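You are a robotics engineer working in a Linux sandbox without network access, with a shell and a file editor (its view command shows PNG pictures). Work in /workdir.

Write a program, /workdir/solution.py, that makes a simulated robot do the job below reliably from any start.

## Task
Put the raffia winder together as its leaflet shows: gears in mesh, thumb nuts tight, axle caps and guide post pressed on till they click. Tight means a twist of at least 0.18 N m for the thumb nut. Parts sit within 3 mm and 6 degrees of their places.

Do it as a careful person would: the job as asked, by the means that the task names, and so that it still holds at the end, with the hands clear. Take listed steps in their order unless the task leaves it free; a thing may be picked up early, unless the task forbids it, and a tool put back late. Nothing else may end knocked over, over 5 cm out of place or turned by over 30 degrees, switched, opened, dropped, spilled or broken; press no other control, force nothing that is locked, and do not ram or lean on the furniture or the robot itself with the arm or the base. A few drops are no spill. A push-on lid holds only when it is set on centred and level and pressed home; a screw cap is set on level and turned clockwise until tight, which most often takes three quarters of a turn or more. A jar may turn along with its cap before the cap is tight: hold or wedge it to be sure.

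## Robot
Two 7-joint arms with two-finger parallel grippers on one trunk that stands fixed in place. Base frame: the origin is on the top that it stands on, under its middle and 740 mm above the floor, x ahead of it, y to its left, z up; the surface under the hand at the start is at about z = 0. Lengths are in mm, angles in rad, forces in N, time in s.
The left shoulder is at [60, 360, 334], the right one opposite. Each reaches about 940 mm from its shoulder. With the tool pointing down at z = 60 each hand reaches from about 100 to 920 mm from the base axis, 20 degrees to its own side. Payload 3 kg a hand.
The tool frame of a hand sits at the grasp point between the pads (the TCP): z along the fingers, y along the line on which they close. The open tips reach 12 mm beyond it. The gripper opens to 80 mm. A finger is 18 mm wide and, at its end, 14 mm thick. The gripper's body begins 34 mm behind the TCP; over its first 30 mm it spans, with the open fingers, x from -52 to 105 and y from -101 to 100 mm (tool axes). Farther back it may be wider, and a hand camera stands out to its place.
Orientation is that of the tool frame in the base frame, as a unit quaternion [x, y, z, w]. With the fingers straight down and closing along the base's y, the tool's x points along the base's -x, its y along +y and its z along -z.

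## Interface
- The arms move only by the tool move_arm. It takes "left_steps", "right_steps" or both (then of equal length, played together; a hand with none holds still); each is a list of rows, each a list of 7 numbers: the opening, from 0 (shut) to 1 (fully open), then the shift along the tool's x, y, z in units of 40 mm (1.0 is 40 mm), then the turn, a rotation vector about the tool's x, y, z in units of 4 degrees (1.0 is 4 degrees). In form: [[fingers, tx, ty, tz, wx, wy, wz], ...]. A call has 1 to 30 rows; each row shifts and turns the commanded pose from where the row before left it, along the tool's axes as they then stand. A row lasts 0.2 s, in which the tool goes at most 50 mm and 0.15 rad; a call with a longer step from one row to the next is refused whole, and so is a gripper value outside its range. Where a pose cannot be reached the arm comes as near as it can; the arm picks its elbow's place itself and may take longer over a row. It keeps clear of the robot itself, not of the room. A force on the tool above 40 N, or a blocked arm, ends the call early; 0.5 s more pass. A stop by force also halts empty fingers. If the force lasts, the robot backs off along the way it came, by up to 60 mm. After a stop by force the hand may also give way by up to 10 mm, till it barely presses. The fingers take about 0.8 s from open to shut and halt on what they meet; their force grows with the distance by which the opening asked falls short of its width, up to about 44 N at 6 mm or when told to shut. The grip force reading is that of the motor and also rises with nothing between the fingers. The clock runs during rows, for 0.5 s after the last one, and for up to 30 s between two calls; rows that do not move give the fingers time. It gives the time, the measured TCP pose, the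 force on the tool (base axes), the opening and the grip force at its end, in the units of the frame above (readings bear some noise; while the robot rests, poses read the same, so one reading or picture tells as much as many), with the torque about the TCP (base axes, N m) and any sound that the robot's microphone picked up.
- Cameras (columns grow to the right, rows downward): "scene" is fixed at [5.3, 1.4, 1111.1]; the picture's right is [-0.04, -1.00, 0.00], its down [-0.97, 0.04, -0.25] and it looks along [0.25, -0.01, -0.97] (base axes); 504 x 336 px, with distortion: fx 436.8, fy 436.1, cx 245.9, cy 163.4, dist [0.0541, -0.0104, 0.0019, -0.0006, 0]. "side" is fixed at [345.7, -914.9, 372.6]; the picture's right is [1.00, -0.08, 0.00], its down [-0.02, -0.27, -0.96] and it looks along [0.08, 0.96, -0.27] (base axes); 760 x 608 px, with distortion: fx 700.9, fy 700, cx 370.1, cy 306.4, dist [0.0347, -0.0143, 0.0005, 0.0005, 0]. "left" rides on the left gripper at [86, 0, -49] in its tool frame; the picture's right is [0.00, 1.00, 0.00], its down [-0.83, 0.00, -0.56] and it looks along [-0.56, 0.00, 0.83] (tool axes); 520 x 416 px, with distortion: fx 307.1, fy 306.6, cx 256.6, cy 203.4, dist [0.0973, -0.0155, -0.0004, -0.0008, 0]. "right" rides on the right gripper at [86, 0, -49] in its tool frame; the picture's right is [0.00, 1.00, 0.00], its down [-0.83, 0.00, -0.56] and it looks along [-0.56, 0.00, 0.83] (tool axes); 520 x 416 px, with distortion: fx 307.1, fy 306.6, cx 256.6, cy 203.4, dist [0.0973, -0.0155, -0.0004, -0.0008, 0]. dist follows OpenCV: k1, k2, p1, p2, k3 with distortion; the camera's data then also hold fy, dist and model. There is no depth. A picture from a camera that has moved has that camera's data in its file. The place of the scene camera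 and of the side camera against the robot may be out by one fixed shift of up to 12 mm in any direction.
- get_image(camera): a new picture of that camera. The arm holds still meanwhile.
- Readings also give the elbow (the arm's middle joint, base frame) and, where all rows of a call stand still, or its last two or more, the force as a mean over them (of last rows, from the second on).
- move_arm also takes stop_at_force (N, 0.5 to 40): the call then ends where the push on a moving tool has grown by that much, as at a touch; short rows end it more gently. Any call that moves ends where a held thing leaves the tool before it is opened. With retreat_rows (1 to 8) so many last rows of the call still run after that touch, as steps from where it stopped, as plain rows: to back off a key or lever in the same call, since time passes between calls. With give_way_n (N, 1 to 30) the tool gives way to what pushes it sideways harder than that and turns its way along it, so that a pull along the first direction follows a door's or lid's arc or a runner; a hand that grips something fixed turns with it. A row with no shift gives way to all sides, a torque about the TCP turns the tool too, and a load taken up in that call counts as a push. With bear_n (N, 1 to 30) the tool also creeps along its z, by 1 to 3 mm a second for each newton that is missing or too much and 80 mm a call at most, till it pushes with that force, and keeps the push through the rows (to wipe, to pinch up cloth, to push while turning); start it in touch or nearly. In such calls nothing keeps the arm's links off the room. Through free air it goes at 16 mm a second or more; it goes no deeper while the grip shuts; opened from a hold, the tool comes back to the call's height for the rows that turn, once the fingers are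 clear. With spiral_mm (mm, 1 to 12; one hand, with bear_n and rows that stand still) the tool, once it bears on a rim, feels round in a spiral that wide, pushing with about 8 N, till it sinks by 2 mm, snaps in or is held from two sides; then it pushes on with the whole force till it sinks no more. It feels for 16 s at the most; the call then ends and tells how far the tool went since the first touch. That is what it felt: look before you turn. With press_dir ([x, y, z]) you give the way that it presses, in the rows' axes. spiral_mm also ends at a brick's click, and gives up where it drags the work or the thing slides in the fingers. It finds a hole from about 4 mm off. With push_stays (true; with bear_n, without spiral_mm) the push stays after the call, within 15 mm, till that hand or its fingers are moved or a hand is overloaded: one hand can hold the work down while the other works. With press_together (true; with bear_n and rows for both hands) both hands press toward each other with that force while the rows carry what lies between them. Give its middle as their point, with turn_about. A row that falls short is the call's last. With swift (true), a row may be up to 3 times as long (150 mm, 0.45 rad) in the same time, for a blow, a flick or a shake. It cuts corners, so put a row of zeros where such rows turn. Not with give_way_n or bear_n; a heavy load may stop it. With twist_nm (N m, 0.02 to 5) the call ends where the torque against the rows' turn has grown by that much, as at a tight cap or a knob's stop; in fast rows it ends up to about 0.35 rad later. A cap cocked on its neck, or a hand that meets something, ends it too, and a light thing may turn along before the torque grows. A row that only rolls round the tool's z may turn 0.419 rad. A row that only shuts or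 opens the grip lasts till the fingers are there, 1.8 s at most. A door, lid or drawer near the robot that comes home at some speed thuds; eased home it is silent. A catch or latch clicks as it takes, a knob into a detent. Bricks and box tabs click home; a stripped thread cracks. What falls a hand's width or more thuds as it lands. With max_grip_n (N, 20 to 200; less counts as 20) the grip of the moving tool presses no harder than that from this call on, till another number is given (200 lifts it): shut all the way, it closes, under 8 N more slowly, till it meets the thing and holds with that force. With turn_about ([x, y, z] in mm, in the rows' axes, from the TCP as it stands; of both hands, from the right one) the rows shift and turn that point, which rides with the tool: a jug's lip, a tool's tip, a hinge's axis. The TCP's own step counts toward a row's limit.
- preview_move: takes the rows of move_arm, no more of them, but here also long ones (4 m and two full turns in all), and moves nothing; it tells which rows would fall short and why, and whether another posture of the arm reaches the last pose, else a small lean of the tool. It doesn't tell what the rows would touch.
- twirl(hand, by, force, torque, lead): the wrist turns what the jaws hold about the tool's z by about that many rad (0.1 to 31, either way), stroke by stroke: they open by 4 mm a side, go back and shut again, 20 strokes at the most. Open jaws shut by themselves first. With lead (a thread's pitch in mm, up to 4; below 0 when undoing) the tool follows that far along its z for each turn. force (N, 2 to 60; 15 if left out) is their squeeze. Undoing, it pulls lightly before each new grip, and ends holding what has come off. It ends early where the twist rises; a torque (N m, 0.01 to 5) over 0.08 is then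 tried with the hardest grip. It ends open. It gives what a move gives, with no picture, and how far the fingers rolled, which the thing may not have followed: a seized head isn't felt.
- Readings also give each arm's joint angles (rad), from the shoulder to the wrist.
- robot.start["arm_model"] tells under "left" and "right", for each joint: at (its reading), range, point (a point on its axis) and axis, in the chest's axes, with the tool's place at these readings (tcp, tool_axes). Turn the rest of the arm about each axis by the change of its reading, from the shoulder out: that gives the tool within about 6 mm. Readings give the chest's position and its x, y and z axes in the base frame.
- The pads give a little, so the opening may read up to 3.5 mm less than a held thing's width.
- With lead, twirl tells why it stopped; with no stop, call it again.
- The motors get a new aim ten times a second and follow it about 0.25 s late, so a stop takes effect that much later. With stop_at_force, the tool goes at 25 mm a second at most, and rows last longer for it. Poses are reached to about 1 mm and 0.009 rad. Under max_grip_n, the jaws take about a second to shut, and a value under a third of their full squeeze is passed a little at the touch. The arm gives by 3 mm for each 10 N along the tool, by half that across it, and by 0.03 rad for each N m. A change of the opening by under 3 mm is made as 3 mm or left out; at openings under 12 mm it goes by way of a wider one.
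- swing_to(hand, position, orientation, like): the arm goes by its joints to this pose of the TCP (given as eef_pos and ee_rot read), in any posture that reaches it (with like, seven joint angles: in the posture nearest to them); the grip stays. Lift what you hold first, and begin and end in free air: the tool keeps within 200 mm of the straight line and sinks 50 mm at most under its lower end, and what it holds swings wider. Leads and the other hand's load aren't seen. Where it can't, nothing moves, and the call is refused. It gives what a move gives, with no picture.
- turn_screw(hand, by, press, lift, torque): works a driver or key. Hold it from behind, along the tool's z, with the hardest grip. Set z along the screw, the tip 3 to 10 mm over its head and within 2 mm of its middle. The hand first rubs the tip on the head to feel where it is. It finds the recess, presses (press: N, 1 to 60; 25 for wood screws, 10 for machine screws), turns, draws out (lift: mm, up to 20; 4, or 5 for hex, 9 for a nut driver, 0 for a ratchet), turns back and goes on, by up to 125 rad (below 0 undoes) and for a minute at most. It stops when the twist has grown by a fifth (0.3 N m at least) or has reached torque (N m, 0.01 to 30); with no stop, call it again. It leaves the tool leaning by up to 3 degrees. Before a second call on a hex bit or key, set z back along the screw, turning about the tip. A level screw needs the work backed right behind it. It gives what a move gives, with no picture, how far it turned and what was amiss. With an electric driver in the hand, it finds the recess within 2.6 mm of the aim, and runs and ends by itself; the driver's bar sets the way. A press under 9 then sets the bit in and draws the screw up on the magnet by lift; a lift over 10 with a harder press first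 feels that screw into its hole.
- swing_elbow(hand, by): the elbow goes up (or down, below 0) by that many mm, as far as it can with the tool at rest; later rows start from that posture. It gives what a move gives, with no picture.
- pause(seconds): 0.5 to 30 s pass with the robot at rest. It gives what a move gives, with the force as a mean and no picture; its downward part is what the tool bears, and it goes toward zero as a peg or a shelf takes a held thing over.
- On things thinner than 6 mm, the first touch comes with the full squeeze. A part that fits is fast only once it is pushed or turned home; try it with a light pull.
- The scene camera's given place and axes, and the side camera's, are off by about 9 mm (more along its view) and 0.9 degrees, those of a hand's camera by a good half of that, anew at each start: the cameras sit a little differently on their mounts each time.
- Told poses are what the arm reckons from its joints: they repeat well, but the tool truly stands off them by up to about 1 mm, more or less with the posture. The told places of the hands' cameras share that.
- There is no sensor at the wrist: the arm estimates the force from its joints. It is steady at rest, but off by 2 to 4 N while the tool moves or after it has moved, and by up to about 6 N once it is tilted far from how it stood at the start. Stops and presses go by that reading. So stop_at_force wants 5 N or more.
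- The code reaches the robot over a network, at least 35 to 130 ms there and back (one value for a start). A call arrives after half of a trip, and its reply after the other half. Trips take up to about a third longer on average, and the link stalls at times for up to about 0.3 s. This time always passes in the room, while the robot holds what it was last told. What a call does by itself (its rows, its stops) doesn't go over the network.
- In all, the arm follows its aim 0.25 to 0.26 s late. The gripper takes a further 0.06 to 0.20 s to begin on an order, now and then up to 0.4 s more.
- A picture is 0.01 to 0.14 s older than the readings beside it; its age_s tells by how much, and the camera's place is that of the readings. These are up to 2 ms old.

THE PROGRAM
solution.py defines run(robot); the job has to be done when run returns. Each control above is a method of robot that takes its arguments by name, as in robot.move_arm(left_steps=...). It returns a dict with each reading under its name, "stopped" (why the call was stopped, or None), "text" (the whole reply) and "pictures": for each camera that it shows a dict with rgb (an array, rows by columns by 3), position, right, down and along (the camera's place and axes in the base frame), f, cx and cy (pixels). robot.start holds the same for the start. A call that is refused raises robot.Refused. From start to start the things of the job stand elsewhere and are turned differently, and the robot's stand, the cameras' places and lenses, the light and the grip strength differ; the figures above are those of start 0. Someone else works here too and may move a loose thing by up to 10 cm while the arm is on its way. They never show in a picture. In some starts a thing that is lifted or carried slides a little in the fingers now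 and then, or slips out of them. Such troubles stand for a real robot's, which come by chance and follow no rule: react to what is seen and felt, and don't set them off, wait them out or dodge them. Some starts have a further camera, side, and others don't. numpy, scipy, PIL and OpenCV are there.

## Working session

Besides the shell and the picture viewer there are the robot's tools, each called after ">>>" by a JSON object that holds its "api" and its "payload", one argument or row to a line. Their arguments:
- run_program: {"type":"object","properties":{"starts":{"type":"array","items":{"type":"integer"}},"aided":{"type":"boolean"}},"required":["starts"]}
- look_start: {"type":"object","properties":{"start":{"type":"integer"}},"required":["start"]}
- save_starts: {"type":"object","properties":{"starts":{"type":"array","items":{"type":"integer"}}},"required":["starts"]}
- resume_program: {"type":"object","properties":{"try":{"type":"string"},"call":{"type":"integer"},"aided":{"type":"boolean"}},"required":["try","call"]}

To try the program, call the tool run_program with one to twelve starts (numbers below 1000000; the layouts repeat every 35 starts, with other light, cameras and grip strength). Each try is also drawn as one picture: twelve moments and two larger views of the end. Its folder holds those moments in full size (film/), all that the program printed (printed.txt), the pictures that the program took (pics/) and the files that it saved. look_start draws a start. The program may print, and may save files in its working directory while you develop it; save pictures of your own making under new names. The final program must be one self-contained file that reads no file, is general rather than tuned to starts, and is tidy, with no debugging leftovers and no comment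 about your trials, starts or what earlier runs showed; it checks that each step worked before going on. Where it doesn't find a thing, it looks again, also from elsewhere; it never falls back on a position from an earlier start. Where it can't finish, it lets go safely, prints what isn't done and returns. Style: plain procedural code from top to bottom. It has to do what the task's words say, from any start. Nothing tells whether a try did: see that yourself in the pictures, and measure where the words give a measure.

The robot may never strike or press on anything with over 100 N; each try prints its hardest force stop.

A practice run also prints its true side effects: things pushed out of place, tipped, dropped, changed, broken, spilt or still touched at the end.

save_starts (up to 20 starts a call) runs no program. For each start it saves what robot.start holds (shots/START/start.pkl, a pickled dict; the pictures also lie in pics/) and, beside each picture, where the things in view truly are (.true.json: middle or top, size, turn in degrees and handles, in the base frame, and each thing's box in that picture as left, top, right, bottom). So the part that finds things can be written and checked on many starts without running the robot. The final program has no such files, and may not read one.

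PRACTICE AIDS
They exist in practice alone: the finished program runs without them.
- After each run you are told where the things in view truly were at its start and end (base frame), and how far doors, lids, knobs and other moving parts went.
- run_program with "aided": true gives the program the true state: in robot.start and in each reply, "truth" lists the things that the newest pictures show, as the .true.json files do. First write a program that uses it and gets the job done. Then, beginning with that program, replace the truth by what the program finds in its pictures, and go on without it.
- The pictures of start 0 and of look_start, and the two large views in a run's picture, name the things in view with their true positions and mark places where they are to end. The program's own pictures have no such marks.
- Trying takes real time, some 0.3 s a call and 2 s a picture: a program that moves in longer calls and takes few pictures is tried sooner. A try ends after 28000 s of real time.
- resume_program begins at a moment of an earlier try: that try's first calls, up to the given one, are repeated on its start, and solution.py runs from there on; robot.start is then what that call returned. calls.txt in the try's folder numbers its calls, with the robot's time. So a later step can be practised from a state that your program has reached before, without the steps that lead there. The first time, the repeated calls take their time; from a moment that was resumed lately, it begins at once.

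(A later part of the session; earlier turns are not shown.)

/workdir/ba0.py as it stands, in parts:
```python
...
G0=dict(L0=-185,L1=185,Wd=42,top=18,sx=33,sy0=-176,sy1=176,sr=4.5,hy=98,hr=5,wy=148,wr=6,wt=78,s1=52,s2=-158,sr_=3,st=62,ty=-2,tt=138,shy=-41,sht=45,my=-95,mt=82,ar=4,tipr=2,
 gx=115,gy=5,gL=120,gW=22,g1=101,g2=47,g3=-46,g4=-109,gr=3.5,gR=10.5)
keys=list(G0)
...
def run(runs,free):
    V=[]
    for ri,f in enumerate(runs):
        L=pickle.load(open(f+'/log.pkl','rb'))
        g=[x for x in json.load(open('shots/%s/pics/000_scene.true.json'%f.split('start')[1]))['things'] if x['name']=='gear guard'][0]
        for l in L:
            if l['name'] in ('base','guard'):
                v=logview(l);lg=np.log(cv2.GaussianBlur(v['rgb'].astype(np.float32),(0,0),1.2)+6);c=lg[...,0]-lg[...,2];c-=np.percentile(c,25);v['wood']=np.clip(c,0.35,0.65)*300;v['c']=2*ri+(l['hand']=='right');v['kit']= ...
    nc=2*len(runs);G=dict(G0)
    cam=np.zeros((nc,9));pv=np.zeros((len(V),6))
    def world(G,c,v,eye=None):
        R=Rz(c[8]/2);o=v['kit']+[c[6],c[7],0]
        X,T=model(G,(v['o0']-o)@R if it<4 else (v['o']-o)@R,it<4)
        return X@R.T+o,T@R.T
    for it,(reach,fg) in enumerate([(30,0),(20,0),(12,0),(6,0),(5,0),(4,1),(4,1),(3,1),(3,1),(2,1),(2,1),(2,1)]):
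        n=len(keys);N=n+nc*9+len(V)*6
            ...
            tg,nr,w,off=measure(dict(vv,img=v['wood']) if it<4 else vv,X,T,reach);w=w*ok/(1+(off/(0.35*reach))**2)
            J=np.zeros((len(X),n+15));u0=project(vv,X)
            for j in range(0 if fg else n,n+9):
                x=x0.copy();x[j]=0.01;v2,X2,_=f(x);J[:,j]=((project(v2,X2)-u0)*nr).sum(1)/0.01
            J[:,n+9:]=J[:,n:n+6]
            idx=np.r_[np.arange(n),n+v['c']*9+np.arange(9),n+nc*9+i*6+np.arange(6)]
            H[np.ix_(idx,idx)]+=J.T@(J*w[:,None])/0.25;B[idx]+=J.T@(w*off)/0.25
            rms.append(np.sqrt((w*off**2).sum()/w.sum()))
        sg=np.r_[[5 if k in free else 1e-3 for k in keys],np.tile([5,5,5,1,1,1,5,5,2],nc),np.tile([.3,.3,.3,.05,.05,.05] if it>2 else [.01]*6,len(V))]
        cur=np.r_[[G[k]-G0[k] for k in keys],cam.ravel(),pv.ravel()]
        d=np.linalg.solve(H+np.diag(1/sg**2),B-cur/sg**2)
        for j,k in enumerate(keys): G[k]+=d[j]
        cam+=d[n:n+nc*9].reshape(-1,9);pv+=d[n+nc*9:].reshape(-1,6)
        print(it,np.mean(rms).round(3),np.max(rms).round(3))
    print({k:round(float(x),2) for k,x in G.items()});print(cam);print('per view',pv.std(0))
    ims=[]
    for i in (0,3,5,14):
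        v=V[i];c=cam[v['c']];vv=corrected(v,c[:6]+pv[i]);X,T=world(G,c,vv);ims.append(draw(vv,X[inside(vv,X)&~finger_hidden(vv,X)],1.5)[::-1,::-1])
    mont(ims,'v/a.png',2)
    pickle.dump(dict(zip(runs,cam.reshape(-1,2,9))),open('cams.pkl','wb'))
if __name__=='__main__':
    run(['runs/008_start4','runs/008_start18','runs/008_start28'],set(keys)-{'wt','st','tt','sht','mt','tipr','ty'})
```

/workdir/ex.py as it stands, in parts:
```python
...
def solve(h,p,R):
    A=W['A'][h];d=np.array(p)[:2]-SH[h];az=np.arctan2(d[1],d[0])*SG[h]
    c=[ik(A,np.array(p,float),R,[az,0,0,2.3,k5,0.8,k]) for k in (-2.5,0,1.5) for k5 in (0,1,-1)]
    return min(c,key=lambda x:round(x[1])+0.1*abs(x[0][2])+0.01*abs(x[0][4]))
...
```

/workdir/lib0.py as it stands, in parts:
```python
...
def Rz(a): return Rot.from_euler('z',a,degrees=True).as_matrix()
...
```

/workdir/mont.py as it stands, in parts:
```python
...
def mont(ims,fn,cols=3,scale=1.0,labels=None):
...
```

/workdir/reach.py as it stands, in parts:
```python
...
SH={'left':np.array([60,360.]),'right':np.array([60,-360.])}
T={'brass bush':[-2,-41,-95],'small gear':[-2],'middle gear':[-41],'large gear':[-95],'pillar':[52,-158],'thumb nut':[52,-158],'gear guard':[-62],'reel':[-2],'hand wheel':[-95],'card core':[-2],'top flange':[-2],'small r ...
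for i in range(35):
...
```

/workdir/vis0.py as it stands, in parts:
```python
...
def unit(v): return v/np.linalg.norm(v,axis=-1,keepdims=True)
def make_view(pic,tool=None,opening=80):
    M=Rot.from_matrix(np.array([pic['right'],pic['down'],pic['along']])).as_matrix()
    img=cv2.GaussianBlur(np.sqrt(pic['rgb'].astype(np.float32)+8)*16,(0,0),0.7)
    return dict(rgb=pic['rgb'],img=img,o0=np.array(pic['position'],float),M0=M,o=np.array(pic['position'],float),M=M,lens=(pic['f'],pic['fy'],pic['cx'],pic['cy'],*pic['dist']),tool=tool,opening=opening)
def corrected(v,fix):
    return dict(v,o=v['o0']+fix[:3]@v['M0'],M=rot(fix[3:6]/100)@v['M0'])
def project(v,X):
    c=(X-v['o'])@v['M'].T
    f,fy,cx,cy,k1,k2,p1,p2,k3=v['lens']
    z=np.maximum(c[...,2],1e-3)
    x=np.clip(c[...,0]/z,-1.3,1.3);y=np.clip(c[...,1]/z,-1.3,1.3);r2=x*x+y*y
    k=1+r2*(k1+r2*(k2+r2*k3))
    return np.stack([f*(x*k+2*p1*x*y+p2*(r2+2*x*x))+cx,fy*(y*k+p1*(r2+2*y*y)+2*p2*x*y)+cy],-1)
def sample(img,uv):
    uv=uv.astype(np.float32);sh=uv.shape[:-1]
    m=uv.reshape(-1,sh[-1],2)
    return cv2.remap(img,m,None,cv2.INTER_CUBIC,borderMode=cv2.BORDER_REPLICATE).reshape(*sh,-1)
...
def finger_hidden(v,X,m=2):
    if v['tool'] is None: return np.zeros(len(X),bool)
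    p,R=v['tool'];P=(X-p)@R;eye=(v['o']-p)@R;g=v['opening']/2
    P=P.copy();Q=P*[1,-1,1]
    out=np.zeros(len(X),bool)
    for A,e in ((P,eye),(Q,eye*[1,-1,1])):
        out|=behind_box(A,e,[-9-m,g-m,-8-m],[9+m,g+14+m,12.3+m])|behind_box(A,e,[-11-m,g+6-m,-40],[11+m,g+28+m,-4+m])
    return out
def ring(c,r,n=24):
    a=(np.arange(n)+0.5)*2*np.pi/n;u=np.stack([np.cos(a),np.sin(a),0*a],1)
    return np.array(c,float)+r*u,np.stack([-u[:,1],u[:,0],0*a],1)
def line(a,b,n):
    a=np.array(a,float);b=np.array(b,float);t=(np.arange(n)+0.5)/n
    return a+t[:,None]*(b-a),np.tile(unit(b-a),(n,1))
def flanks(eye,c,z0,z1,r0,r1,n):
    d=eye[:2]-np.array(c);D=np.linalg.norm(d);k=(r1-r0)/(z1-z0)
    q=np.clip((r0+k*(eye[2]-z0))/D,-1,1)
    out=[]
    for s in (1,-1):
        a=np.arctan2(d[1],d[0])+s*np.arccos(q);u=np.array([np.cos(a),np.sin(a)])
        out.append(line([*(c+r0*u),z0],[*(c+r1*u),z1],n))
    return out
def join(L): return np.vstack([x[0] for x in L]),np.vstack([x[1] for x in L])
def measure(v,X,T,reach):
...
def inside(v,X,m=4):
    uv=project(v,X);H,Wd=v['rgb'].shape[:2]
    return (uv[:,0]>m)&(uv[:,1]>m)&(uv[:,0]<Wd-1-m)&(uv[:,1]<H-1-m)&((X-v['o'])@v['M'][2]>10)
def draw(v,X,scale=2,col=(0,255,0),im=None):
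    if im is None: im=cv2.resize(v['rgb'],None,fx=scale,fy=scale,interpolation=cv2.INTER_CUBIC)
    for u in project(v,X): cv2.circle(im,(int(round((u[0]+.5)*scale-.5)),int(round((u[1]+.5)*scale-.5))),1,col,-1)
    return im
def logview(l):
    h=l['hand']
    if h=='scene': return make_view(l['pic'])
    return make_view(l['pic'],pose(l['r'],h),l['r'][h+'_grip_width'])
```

View /workdir/v/a.png

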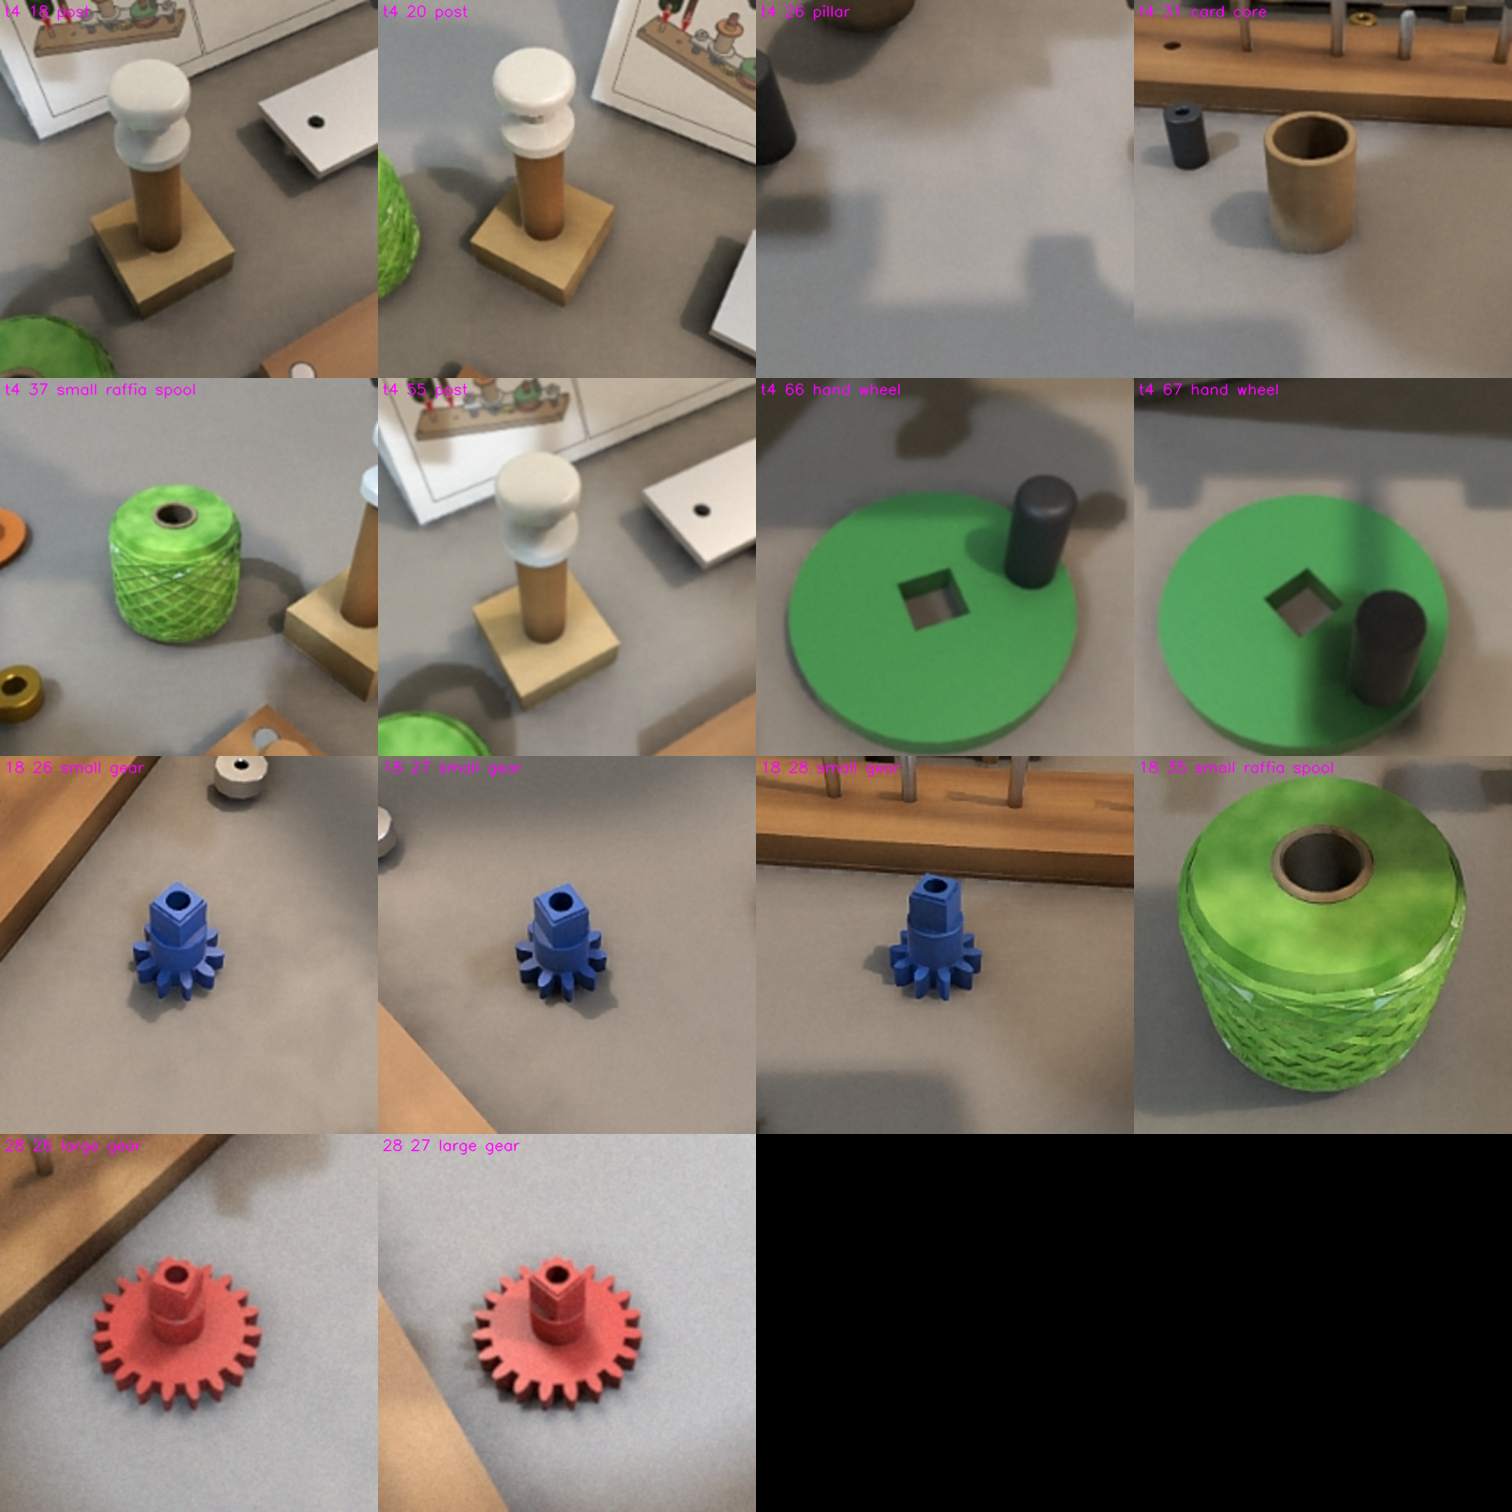

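```bash
cd /workdir; cat > vis1.py <<'EOF'
from vis0 import *
def polygon(n): 
    a=(np.arange(n)+0.5)*2*np.pi/n
    return np.stack([np.cos(a),np.sin(a)],1)/np.cos(np.pi/n)
def toothed(n,root=3.75,tip=2.7,wr=2.3,wp=2.05,wt=0.8,ph=0):
    r=1.5*n
    half=[(r-root,wr),(r,wp),(r+tip,wt)]
    pts=[(q,-w/q) for q,w in half]+[(q,w/q) for q,w in half[::-1]]
    return np.array([[q*np.cos(a+(k+ph)*2*np.pi/n),q*np.sin(a+(k+ph)*2*np.pi/n)] for k in range(n) for q,a in pts])/(r+tip)
def rim(c,z,r,form,n=None):
    if form is None: return ring([*c,z],r,n or 32)
    P=np.c_[form*r+c,np.full(len(form),z)]
    k=1 if len(form)>12 else 2 if len(form)>4 else 5
    a=P;b=np.roll(P,-1,0);t=(np.arange(k)+0.5)/k
    return (a[:,None]+t[None,:,None]*(b-a)[:,None]).reshape(-1,3),np.repeat(unit(b-a),k,0)
def sec(z0,z1,r0,r1=None,form=None,c=(0,0),rims=(1,1)):
    s=dict(z0=z0,z1=z1,r0=r0,r1=r0 if r1 is None else r1,form=form,c=np.array(c,float),rims=rims)
    return s
def covered(secs,P,eye):
    t=np.array([0.8,1.6,2.6,4,6,8,11,14,18,22,27,33,40,48,58,70])
    Q=P[:,None]+t[None,:,None]*unit(eye-P)[:,None]
    out=np.zeros(Q.shape[:2],bool)
    for s in secs:
        m=(Q[...,2]>s['z0']+0.1)&(Q[...,2]<s['z1']-0.1)
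        q=Q[m];d=q[:,:2]-s['c'];r=s['r0']+(s['r1']-s['r0'])*(q[:,2]-s['z0'])/(s['z1']-s['z0'])
        if s['form'] is not None:
            f=s['form'];f=np.vstack([f,(f+np.roll(f,1,0))/2])
            r=r*np.interp(np.arctan2(d[:,1],d[:,0]),np.arctan2(f[:,1],f[:,0]),np.hypot(*f.T),period=2*np.pi)
        out[m]|=np.hypot(d[:,0],d[:,1])<r-0.25
    return out.any(1)
def edges(secs,holes,eye):
    E=[]
    for s in secs:
        if s['rims'][0]: E.append(rim(s['c'],s['z0'],s['r0'],s['form']))
        if s['rims'][1]: E.append(rim(s['c'],s['z1'],s['r1'],s['form']))
        if s['z1']-s['z0']<3.5: continue
        if s['form'] is None or len(s['form'])==12: E+=flanks(eye,s['c'],s['z0'],s['z1'],s['r0'],s['r1'],8)
        elif len(s['form'])==4: E+=[line([*(f*s['r0']),s['z0']],[*(f*s['r1']),s['z1']],4) for f in s['form']]
    for z,r,form in holes: E.append(rim(np.zeros(2),z,r,form,20))
    return join(E)
SQ=polygon(4)
def gear(n,G): return sec(0,G['t'],1.5*n+G['tip'],form=toothed(n,G['root'],G['tip'],G['wr'],G['wp'],G['wt']))
GT=dict(t=10,root=3.75,tip=2.7,wr=2.3,wp=2.05,wt=0.8)
def drive(n): return lambda G:([gear(n,G),sec(G['t'],G['h'],G['hr']),sec(G['h'],G['s'],G['sq'],form=SQ),sec(G['s'],G['top'],G['sq2'],form=SQ,rims=(0,1))],[(G['top'],G['b'],None)])
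DEF={
'brass bush':(dict(r=9.5,h=10,b=4.5),lambda G:([sec(0,G['h'],G['r'])],[(G['h'],G['b'],None)])),
'pillar':(dict(r=9,h=29,b=3.5),lambda G:([sec(0,G['h'],G['r'])],[(G['h'],G['b'],None)])),
'small gear':(dict(GT,h=25,hr=10,s=38,sq=7,top=40,sq2=6,b=4.3),drive(10)),
'large gear':(dict(GT,h=25,hr=10,s=38,sq=7,top=40,sq2=6,b=4.3),drive(20)),
'middle gear':(dict(GT,h=18,hr=10,b=4.3),lambda G:([gear(16,G),sec(G['t'],G['h'],G['hr'])],[(G['h'],G['b'],None)])),
'hand wheel':(dict(r=36,t=10,sq=7.4,hx=26,hr=6.5,h=38),lambda G:([sec(0,G['t'],G['r']),sec(G['t'],G['h'],G['hr'],c=(G['hx'],0))],[(G['t'],G['sq'],SQ)])),
'reel':(dict(R=28,t=4,r=14,c=50.5,h=53,r2=12,b=4.4),lambda G:([sec(0,G['t'],G['R']),sec(G['t'],G['c'],G['r']),sec(G['c'],G['h'],G['r'],G['r2'],rims=(0,1))],[(G['h'],G['b'],None)])),
'card core':(dict(r=18,h=48,b=15),lambda G:([sec(0,G['h'],G['r'])],[(G['h'],G['b'],None)])),
'top flange':(dict(R=28,t=5,r=11,h=17,b=4.4),lambda G:([sec(0,G['t'],G['R']),sec(G['t'],G['h'],G['r'])],[(G['h'],G['b'],None)])),
'small raffia spool':(dict(r=25,z0=3,z1=46,h=50,r2=22,b=6.5,b2=8),lambda G:([sec(G['z0'],G['z1'],G['r']),sec(G['z1'],G['h'],G['r'],G['r2'],rims=(0,1))],[(G['h'],G['b'],None),(G['h'],G['b2'],None)])),
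'thumb nut':(dict(r=12.7,z0=3,h=14,b=3.2),lambda G:([sec(G['z0'],G['h'],G['r'])],[(G['h'],G['b'],None)])),
'cap':(dict(r=9,h=17),lambda G:([sec(0,G['h'],G['r'])],[])),
'post':(dict(t=16,sq=20,r=8,z1=70,R=11,z2=73,z3=79,rn=5,z4=86,z5=92,R2=11),lambda G:([sec(0,G['t'],G['sq'],form=SQ),sec(G['t'],G['z1'],G['r']),sec(G['z1'],G['z2'],G['R']),sec(G['z2'],G['z3'],G['R'],G['rn'],rims=(0,0)),sec(G['z4'],G['z5'],G['R2'])],[])),
}
def field(v,s=1.0):
    img=v['img'];gx=cv2.Sobel(img,cv2.CV_32F,1,0,scale=1/8);gy=cv2.Sobel(img,cv2.CV_32F,0,1,scale=1/8)
    a=(gx*gx).mean(2);b=(gy*gy).mean(2);c=(gx*gy).mean(2)
    return cv2.GaussianBlur(np.dstack([a-b,2*c])/(a+b+4)[...,None],(0,0),s)
def escore(v,X,T):
    uv=project(v,X);t=unit(project(v,X+0.2*T)-uv+1e-9)
    F=sample(v['F'],uv[None] if uv.ndim==2 else uv)
    return -(F[...,0]*(t[...,0]**2-t[...,1]**2)+F[...,1]*2*t[...,0]*t[...,1]).mean(-1)
EOF
cat > ba1.py <<'EOF'
from vis1 import *; from mont import *
import sys,re,os
def truth_of(f):
    T=json.load(open('shots/%s/pics/000_scene.true.json'%f.split('start')[1]))['things']
    g=[x for x in T if x['name']=='gear guard'][0]
    T.append(dict(name='post',centre=[g['centre'][0]-15,g['centre'][1]+185,0],yaw=0))
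    if f.endswith('start0'): T.append(dict(name='cap',centre=[434,-239,0],yaw=0))
    return T
def fitpart(name,C,fixed=()):
    G0,fn=DEF[name];keys=list(G0);G=dict(G0);V=[];I=[]
    for f in C:
        L=pickle.load(open(f+'/log.pkl','rb'))
        for x in truth_of(f):
            if x['name']!=name or (f.endswith('start4') and name=='pillar' and x['centre'][0]==202): continue
            p=np.array([*x['centre'][:2],0.])
            for l in L:
                if l['hand']=='scene': continue
                v=make_view(l['pic']) if 0 else None
                pc=l['pic'];d=np.linalg.norm(pc['position']-p)
                if d>260: continue
                v=corrected(logview(l),C[f][int(l['hand']=='right')][:6])
                if not inside(v,p[None]+[0,0,10],50)[0] or finger_hidden(v,p[None]+[0,0,10],15)[0]: continue
                v['F']=field(v)
                S,Hh=fn(G);R=Rz(x['yaw']);eye=(v['o']-p)@R;X,T=edges(S,Hh,eye);m=~covered(S,X,eye);X=X[m];T=T[m]
                gs=np.array([[a,b,0] for a in np.arange(-4,4.1,.5) for b in np.arange(-4,4.1,.5)])
                sc=escore(v,(X@R.T+p)[None]+gs[:,None],(T@R.T)[None]);k=sc.argmax()
                if sc[k]<0.2: continue
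                v['pose']=np.array([*(p+gs[k]),x['yaw']]);v['p0']=v['pose'].copy();v['d']=d;v['sc']=sc[k];v['tr']=np.array([*p,x['yaw']]);V.append(v)
    V=sorted(V,key=lambda v:v['d'])[:14]
    n=len(keys)
    def pts(G,ps,v):
        S,Hh=fn(G);R=Rz(ps[3]);eye=(v['o']-ps[:3])@R;X,T=edges(S,Hh,eye);return X@R.T+ps[:3],T@R.T,(S,X,eye)
    for it,reach in enumerate([4,4,3,3,2.5,2.5,2,2,2]):
        N=n+4*len(V);H=np.zeros((N,N));B=np.zeros(N);rms=[]
        for i,v in enumerate(V):
            X,T,c=pts(G,v['pose'],v);ok=~covered(*c)&inside(v,X)&~finger_hidden(v,X);v['X']=X[ok]
            tg,nr,w,off=measure(v,X,T,reach);w=w*ok/(1+(off/(0.35*reach))**2);u0=project(v,X)
            J=np.zeros((len(X),n+4))
            for j in range(n+4):
                x=np.zeros(n+4);x[j]=0.01
                X2=pts({k:G[k]+x[a] for a,k in enumerate(keys)},v['pose']+x[n:],v)[0]
                if len(X2)==len(X): J[:,j]=((project(v,X2)-u0)*nr).sum(1)/0.01
            idx=np.r_[np.arange(n),n+4*i+np.arange(4)]
            H[np.ix_(idx,idx)]+=J.T@(J*w[:,None])/0.25;B[idx]+=J.T@(w*off)/0.25;rms.append(np.sqrt((w*off**2).sum()/w.sum()))
        sg=np.r_[[1e-3 if k in fixed else 2 for k in keys],np.tile([3,3,.25,5],len(V))]
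        cur=np.r_[[G[k]-G0[k] for k in keys],np.concatenate([v['pose']-v['p0'] for v in V])]
        d=np.linalg.solve(H+np.diag(1/sg**2),B-cur/sg**2)
        for j,k in enumerate(keys): G[k]+=d[j]
        for i,v in enumerate(V): v['pose']+=d[n+4*i:n+4*i+4]
    E=np.array([v['pose']-v['tr'] for v in V])
    print(name,len(V),np.mean(rms).round(2),{k:round(float(x),2) for k,x in G.items()},'err',E.mean(0),E.std(0),'sc',np.mean([v['sc'] for v in V]).round(2))
    v=V[0];c=project(v,v['X']).mean(0);s=max(np.abs(project(v,v['X'])-c).max()+6,30);k=190/s
    im=draw(v,v['X'],k);a=((c-s)*k).astype(int).clip(0)
    return im[a[1]:a[1]+380,a[0]:a[0]+380][::-1,::-1]
if __name__=='__main__':
    C=pickle.load(open('cams.pkl','rb'))
    mont([fitpart(n,C) for n in DEF if n!='cap'],'v/a.png',4)
EOF
export OMP_NUM_THREADS=1 OPENBLAS_NUM_THREADS=1; time python3 ba1.py
```

```text
brass bush 14 0.36 {'r': 9.25, 'h': 9.33, 'b': 4.18} err [ 0.36  0.08  0.02 -0.  ] [0.6  0.43 0.16 0.01] sc 0.73
pillar 14 0.32 {'r': 8.86, 'h': 27.85, 'b': 3.3} err [ 0.6   0.73 -0.   -0.  ] [0.62 0.68 0.19 0.01] sc 0.78
small gear 11 0.34 {'t': 9.41, 'root': 3.48, 'tip': 2.69, 'wr': 2.33, 'wp': 2.21, 'wt': 0.97, 'h': 24.48, 'hr': 10.44, 's': 37.75, 'sq': 7.06, 'top': 39.73, 'sq2': 6.17, 'b': 3.94} err [ 0.72  0.3  -0.    0.02] [0.39 0.63 0.12 0.1 ] sc 0.56
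large gear 9 0.31 {'t': 9.34, 'root': 3.64, 'tip': 2.69, 'wr': 2.39, 'wp': 2.28, 'wt': 0.96, 'h': 24.14, 'hr': 10.22, 's': 37.53, 'sq': 7.02, 'top': 39.6, 'sq2': 6.16, 'b': 3.86} err [ 1.02 -0.78  0.    0.18] [0.26 0.43 0.09 0.05] sc 0.58
middle gear 2 0.34 {'t': 9.28, 'root': 3.42, 'tip': 2.34, 'wr': 1.15, 'wp': 3.12, 'wt': 3.07, 'h': 16.21, 'hr': 10.45, 'b': 4.13} err [-0.02  1.11  0.02 -0.08] [0.61 0.41 0.17 0.08] sc 0.41
hand wheel 7 0.29 {'r': 35.91, 't': 9.82, 'sq': 7.23, 'hx': 27.14, 'hr': 6.69, 'h': 38.1} err [ 0.01  0.77 -0.02  0.02] [0.6  0.41 0.25 0.42] sc 0.74Traceback (most recent call last):
  File "/workdir/ba1.py", line 57, in <module>
    mont([fitpart(n,C) for n in DEF if n!='cap'],'v/a.png',4)
          ~~~~~~~^^^^^
  File "/workdir/ba1.py", line 46, in fitpart
    cur=np.r_[[G[k]-G0[k] for k in keys],np.concatenate([v['pose']-v['p0'] for v in V])]
                                         ~~~~~~~~~~~~~~^^^^^^^^^^^^^^^^^^^^^^^^^^^^^^^^
ValueError: need at least one array to concatenate

real	0m7.054s
user	0m6.634s
sys	0m0.332s
```

View /workdir/v/a.png

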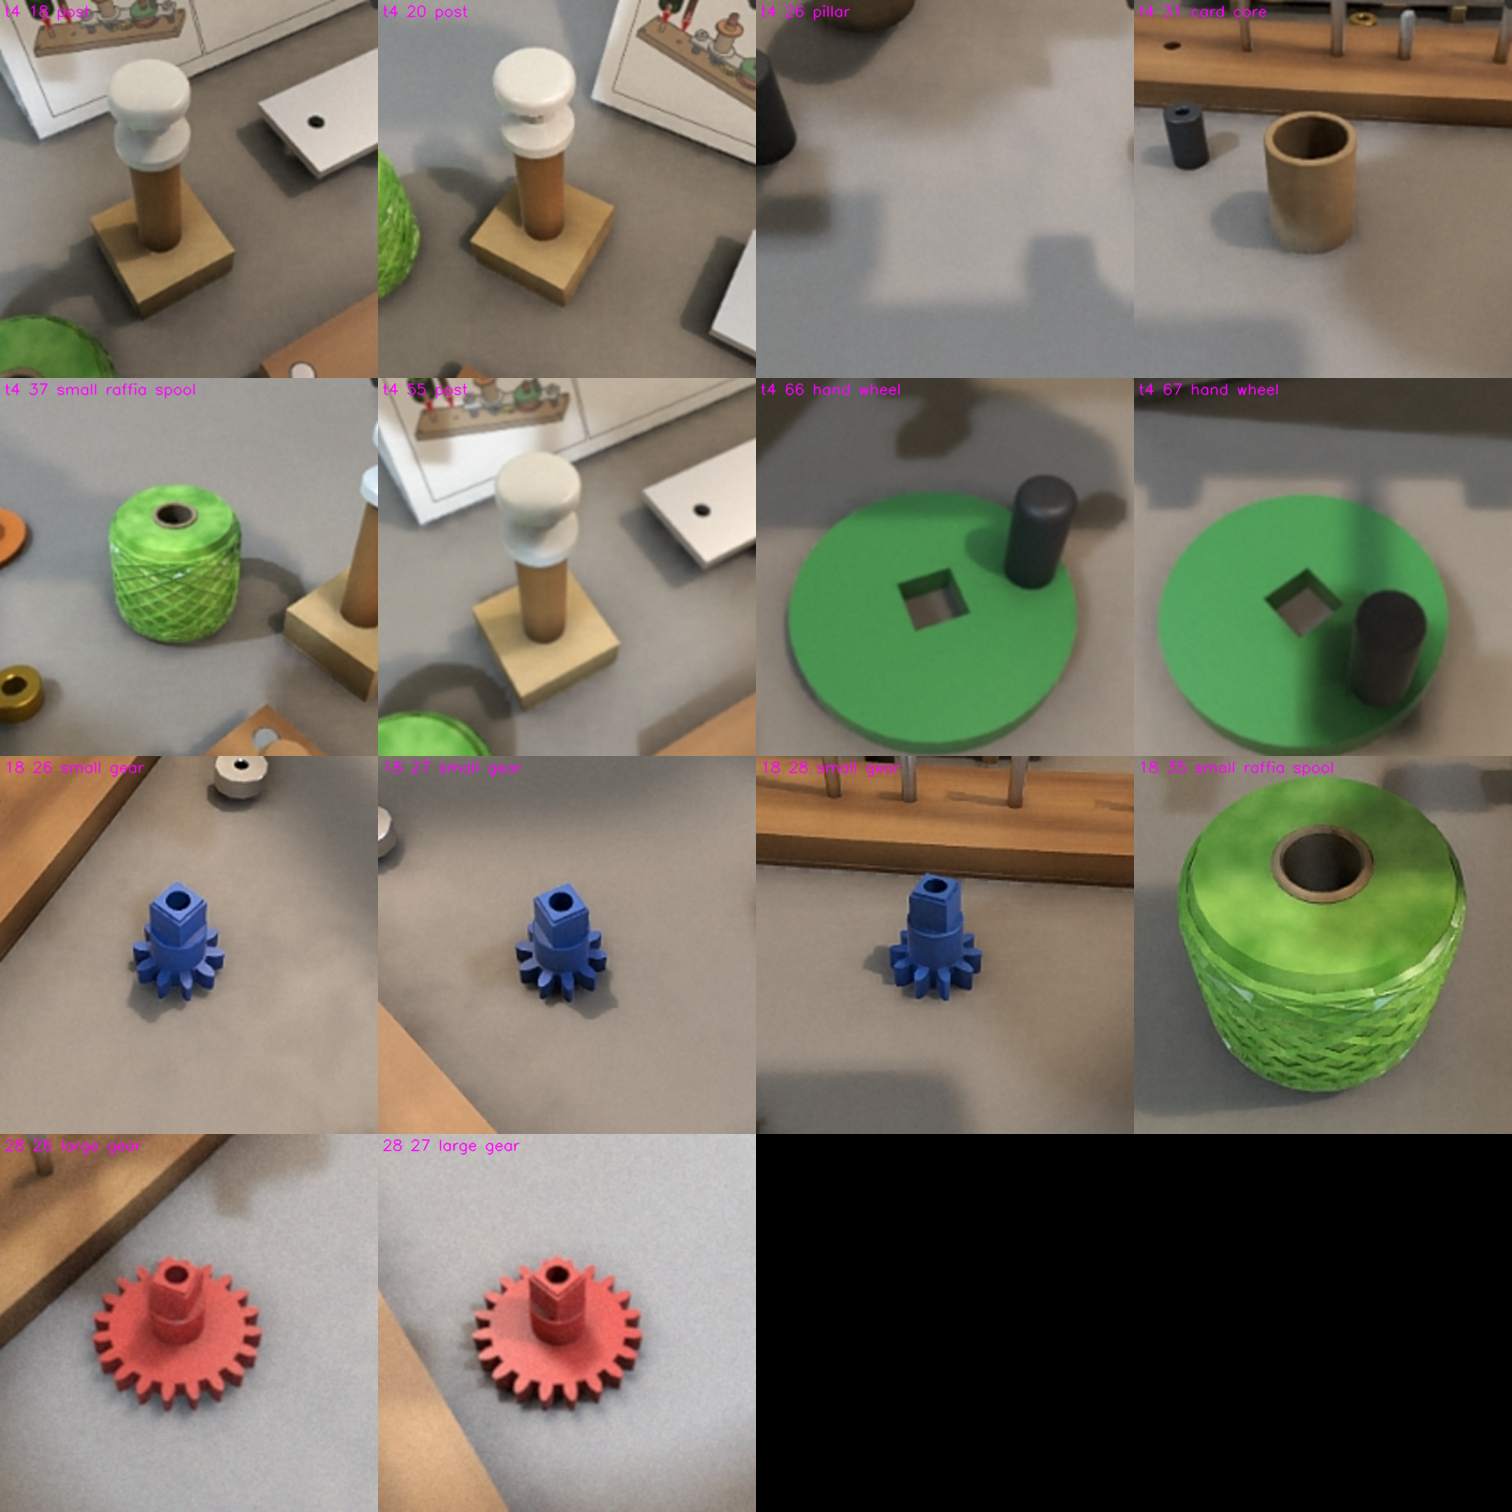

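```bash
cd /workdir; export OMP_NUM_THREADS=1 OPENBLAS_NUM_THREADS=1; sed -i "s/in ('base','guard'):/in ('base','guard','baseside'):/; s/g\['centre'\]\[1\]-5,0/g['centre'][1],0/; s/gy=5,gL=120,gW=22,g1=101,g2=47,g3=-46,g4=-109,gr=3.5,gR=10.5/gy=0,gL=120,gW=22,g1=105,g2=51,g3=-42,g4=-105,gr=3.2,gR=11.5/; s/sx=33/sx=32/; s/sr=4.5/sr=3.5/; s/wr=6/wr=5.4/; s#'runs/008_start28'\]#'runs/008_start28','runs/005_start0']#; s/\[5,5,5,1,1,1,5,5,2\]/[6,6,9,1,1,1,.7,.7,.3]/" ba0.py; python3 ba0.py | tail -11
python3 - <<'EOF'
s=open('vis1.py').read()
s=s.replace("def gear(n,G): return sec(0,G['t'],1.5*n+G['tip'],form=toothed(n,G['root'],G['tip'],G['wr'],G['wp'],G['wt']))","def gear(n,G): return sec(0,G['t'],1.5*n+G['tip'],form=toothed(n,G['root'],G['tip'],G['wr'],G['wp'],G['wt'],0.5*(n==16)))")
open('vis1.py','w').write(s)
EOF
sed -i "s/ for n in DEF if n!='cap'/ for n in DEF/; s/inside(v,p\[None\]+\[0,0,10\],50)/inside(v,p[None]+[0,0,10],40)/" ba1.py; python3 ba1.py
```

```text
11 0.259 0.364
{'L0': -185.03, 'L1': 184.92, 'Wd': 42.07, 'top': 17.94, 'sx': 31.99, 'sy0': -176.24, 'sy1': 176.05, 'sr': 3.54, 'hy': 97.94, 'hr': 4.91, 'wy': 147.93, 'wr': 5.32, 'wt': 78.0, 's1': 52.03, 's2': -157.92, 'sr_': 2.84, 'st': 62.0, 'ty': -2.0, 'tt': 138.0, 'shy': -41.0, 'sht': 45.0, 'my': -95.0, 'mt': 82.0, 'ar': 3.94, 'tipr': 2.0, 'gx': 115.03, 'gy': -0.11, 'gL': 120.21, 'gW': 22.24, 'g1': 105.02, 'g2': 51.04, 'g3': -41.99, 'g4': -105.05, 'gr': 3.16, 'gR': 11.52}
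[[ -3.76  -2.92 -13.09   1.15  -0.12  -0.69   1.34   0.08   0.21]
 [ -2.09   3.44  -9.45   0.33   0.6    0.21  -0.29  -0.04  -0.1 ]
 [  0.29  -2.39  10.22  -0.39   0.66   0.29   0.68  -0.     0.11]
 [ -3.62   1.61  12.48   0.1   -0.02  -0.83   0.02   1.05   0.17]
 [ -0.74  -5.13  10.37   0.11   0.56  -0.2    0.19  -0.36   0.06]
 [ -1.78   3.23   3.71   0.56  -0.56   1.4    0.27   0.16  -0.08]
 [  5.32  -1.88   2.1    0.5    0.53   0.06   0.03  -0.08   0.19]
 [  5.45  -1.58  10.61   0.35   0.3   -0.48  -0.04  -0.07  -0.04]]
per view [0.15 0.17 0.17 0.02 0.03 0.03]
brass bush 14 0.37 {'r': 9.26, 'h': 9.3, 'b': 4.26} err [-0.13  0.17  0.01 -0.  ] [0.76 0.42 0.17 0.01] sc 0.83
pillar 14 0.31 {'r': 8.89, 'h': 27.82, 'b': 3.35} err [ 0.58  0.66 -0.01 -0.  ] [0.58 0.71 0.2  0.01] sc 0.79
small gear 12 0.34 {'t': 9.4, 'root': 3.48, 'tip': 2.69, 'wr': 2.33, 'wp': 2.21, 'wt': 0.98, 'h': 24.43, 'hr': 10.43, 's': 37.72, 'sq': 7.06, 'top': 39.7, 'sq2': 6.17, 'b': 3.93} err [ 0.69  0.39 -0.    0.01] [0.37 0.64 0.11 0.1 ] sc 0.57
large gear 12 0.33 {'t': 9.39, 'root': 3.71, 'tip': 2.73, 'wr': 2.33, 'wp': 2.23, 'wt': 0.95, 'h': 24.31, 'hr': 10.25, 's': 37.87, 'sq': 7.04, 'top': 39.6, 'sq2': 6.13, 'b': 3.95} err [ 0.83 -0.58  0.02  0.11] [0.58 0.54 0.16 0.19] sc 0.58
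middle gear 5 0.26 {'t': 9.78, 'root': 3.82, 'tip': 2.79, 'wr': 2.25, 'wp': 2.15, 'wt': 0.95, 'h': 16.74, 'hr': 10.42, 'b': 4.2} err [ 0.01  0.72  0.05 -0.05] [0.33 0.25 0.19 0.07] sc 0.67
hand wheel 8 0.28 {'r': 35.91, 't': 9.8, 'sq': 7.23, 'hx': 27.11, 'hr': 6.71, 'h': 37.99} err [ 0.01  0.65 -0.02  0.09] [0.56 0.47 0.24 0.39] sc 0.73
reel 3 0.23 {'R': 28.01, 't': 4.59, 'r': 14.06, 'c': 50.16, 'h': 52.54, 'r2': 12.21, 'b': 4.31} err [-0.42  0.36  0.   -0.01] [0.21 0.42 0.07 0.01] sc 0.62
card core 14 0.31 {'r': 17.94, 'h': 47.45, 'b': 14.51} err [ 0.32  0.17  0.02 -0.  ] [0.91 0.65 0.11 0.01] sc 0.74
top flange 13 0.35 {'R': 27.85, 't': 3.96, 'r': 10.8, 'h': 15.88, 'b': 4.35} err [ 0.61 -0.09  0.06  0.  ] [0.72 0.39 0.45 0.03] sc 0.77
small raffia spool 14 0.49 {'r': 25.16, 'z0': 3.2, 'z1': 44.95, 'h': 49.88, 'r2': 21.79, 'b': 6.63, 'b2': 6.62} err [-0.2   0.19 -0.    0.02] [0.56 1.11 0.2  0.01] sc 0.63
thumb nut 14 0.39 {'r': 12.43, 'z0': 5.48, 'h': 14.67, 'b': 3.11} err [-0.47 -0.1   0.   -0.  ] [0.89 0.9  0.1  0.01] sc 0.69
cap 1 0.22 {'r': 9.09, 'h': 15.66} err [ 2.79  5.3   0.   -0.01] [0. 0. 0. 0.] sc 0.28
post 14 0.4 {'t': 16.02, 'sq': 20.28, 'r': 7.87, 'z1': 72.13, 'R': 11.48, 'z2': 72.6, 'z3': 80.36, 'rn': 9.81, 'z4': 88.72, 'z5': 93.68, 'R2': 11.05} err [0.97 5.13 0.   0.04] [0.59 0.73 0.13 0.3 ] sc 0.43
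```

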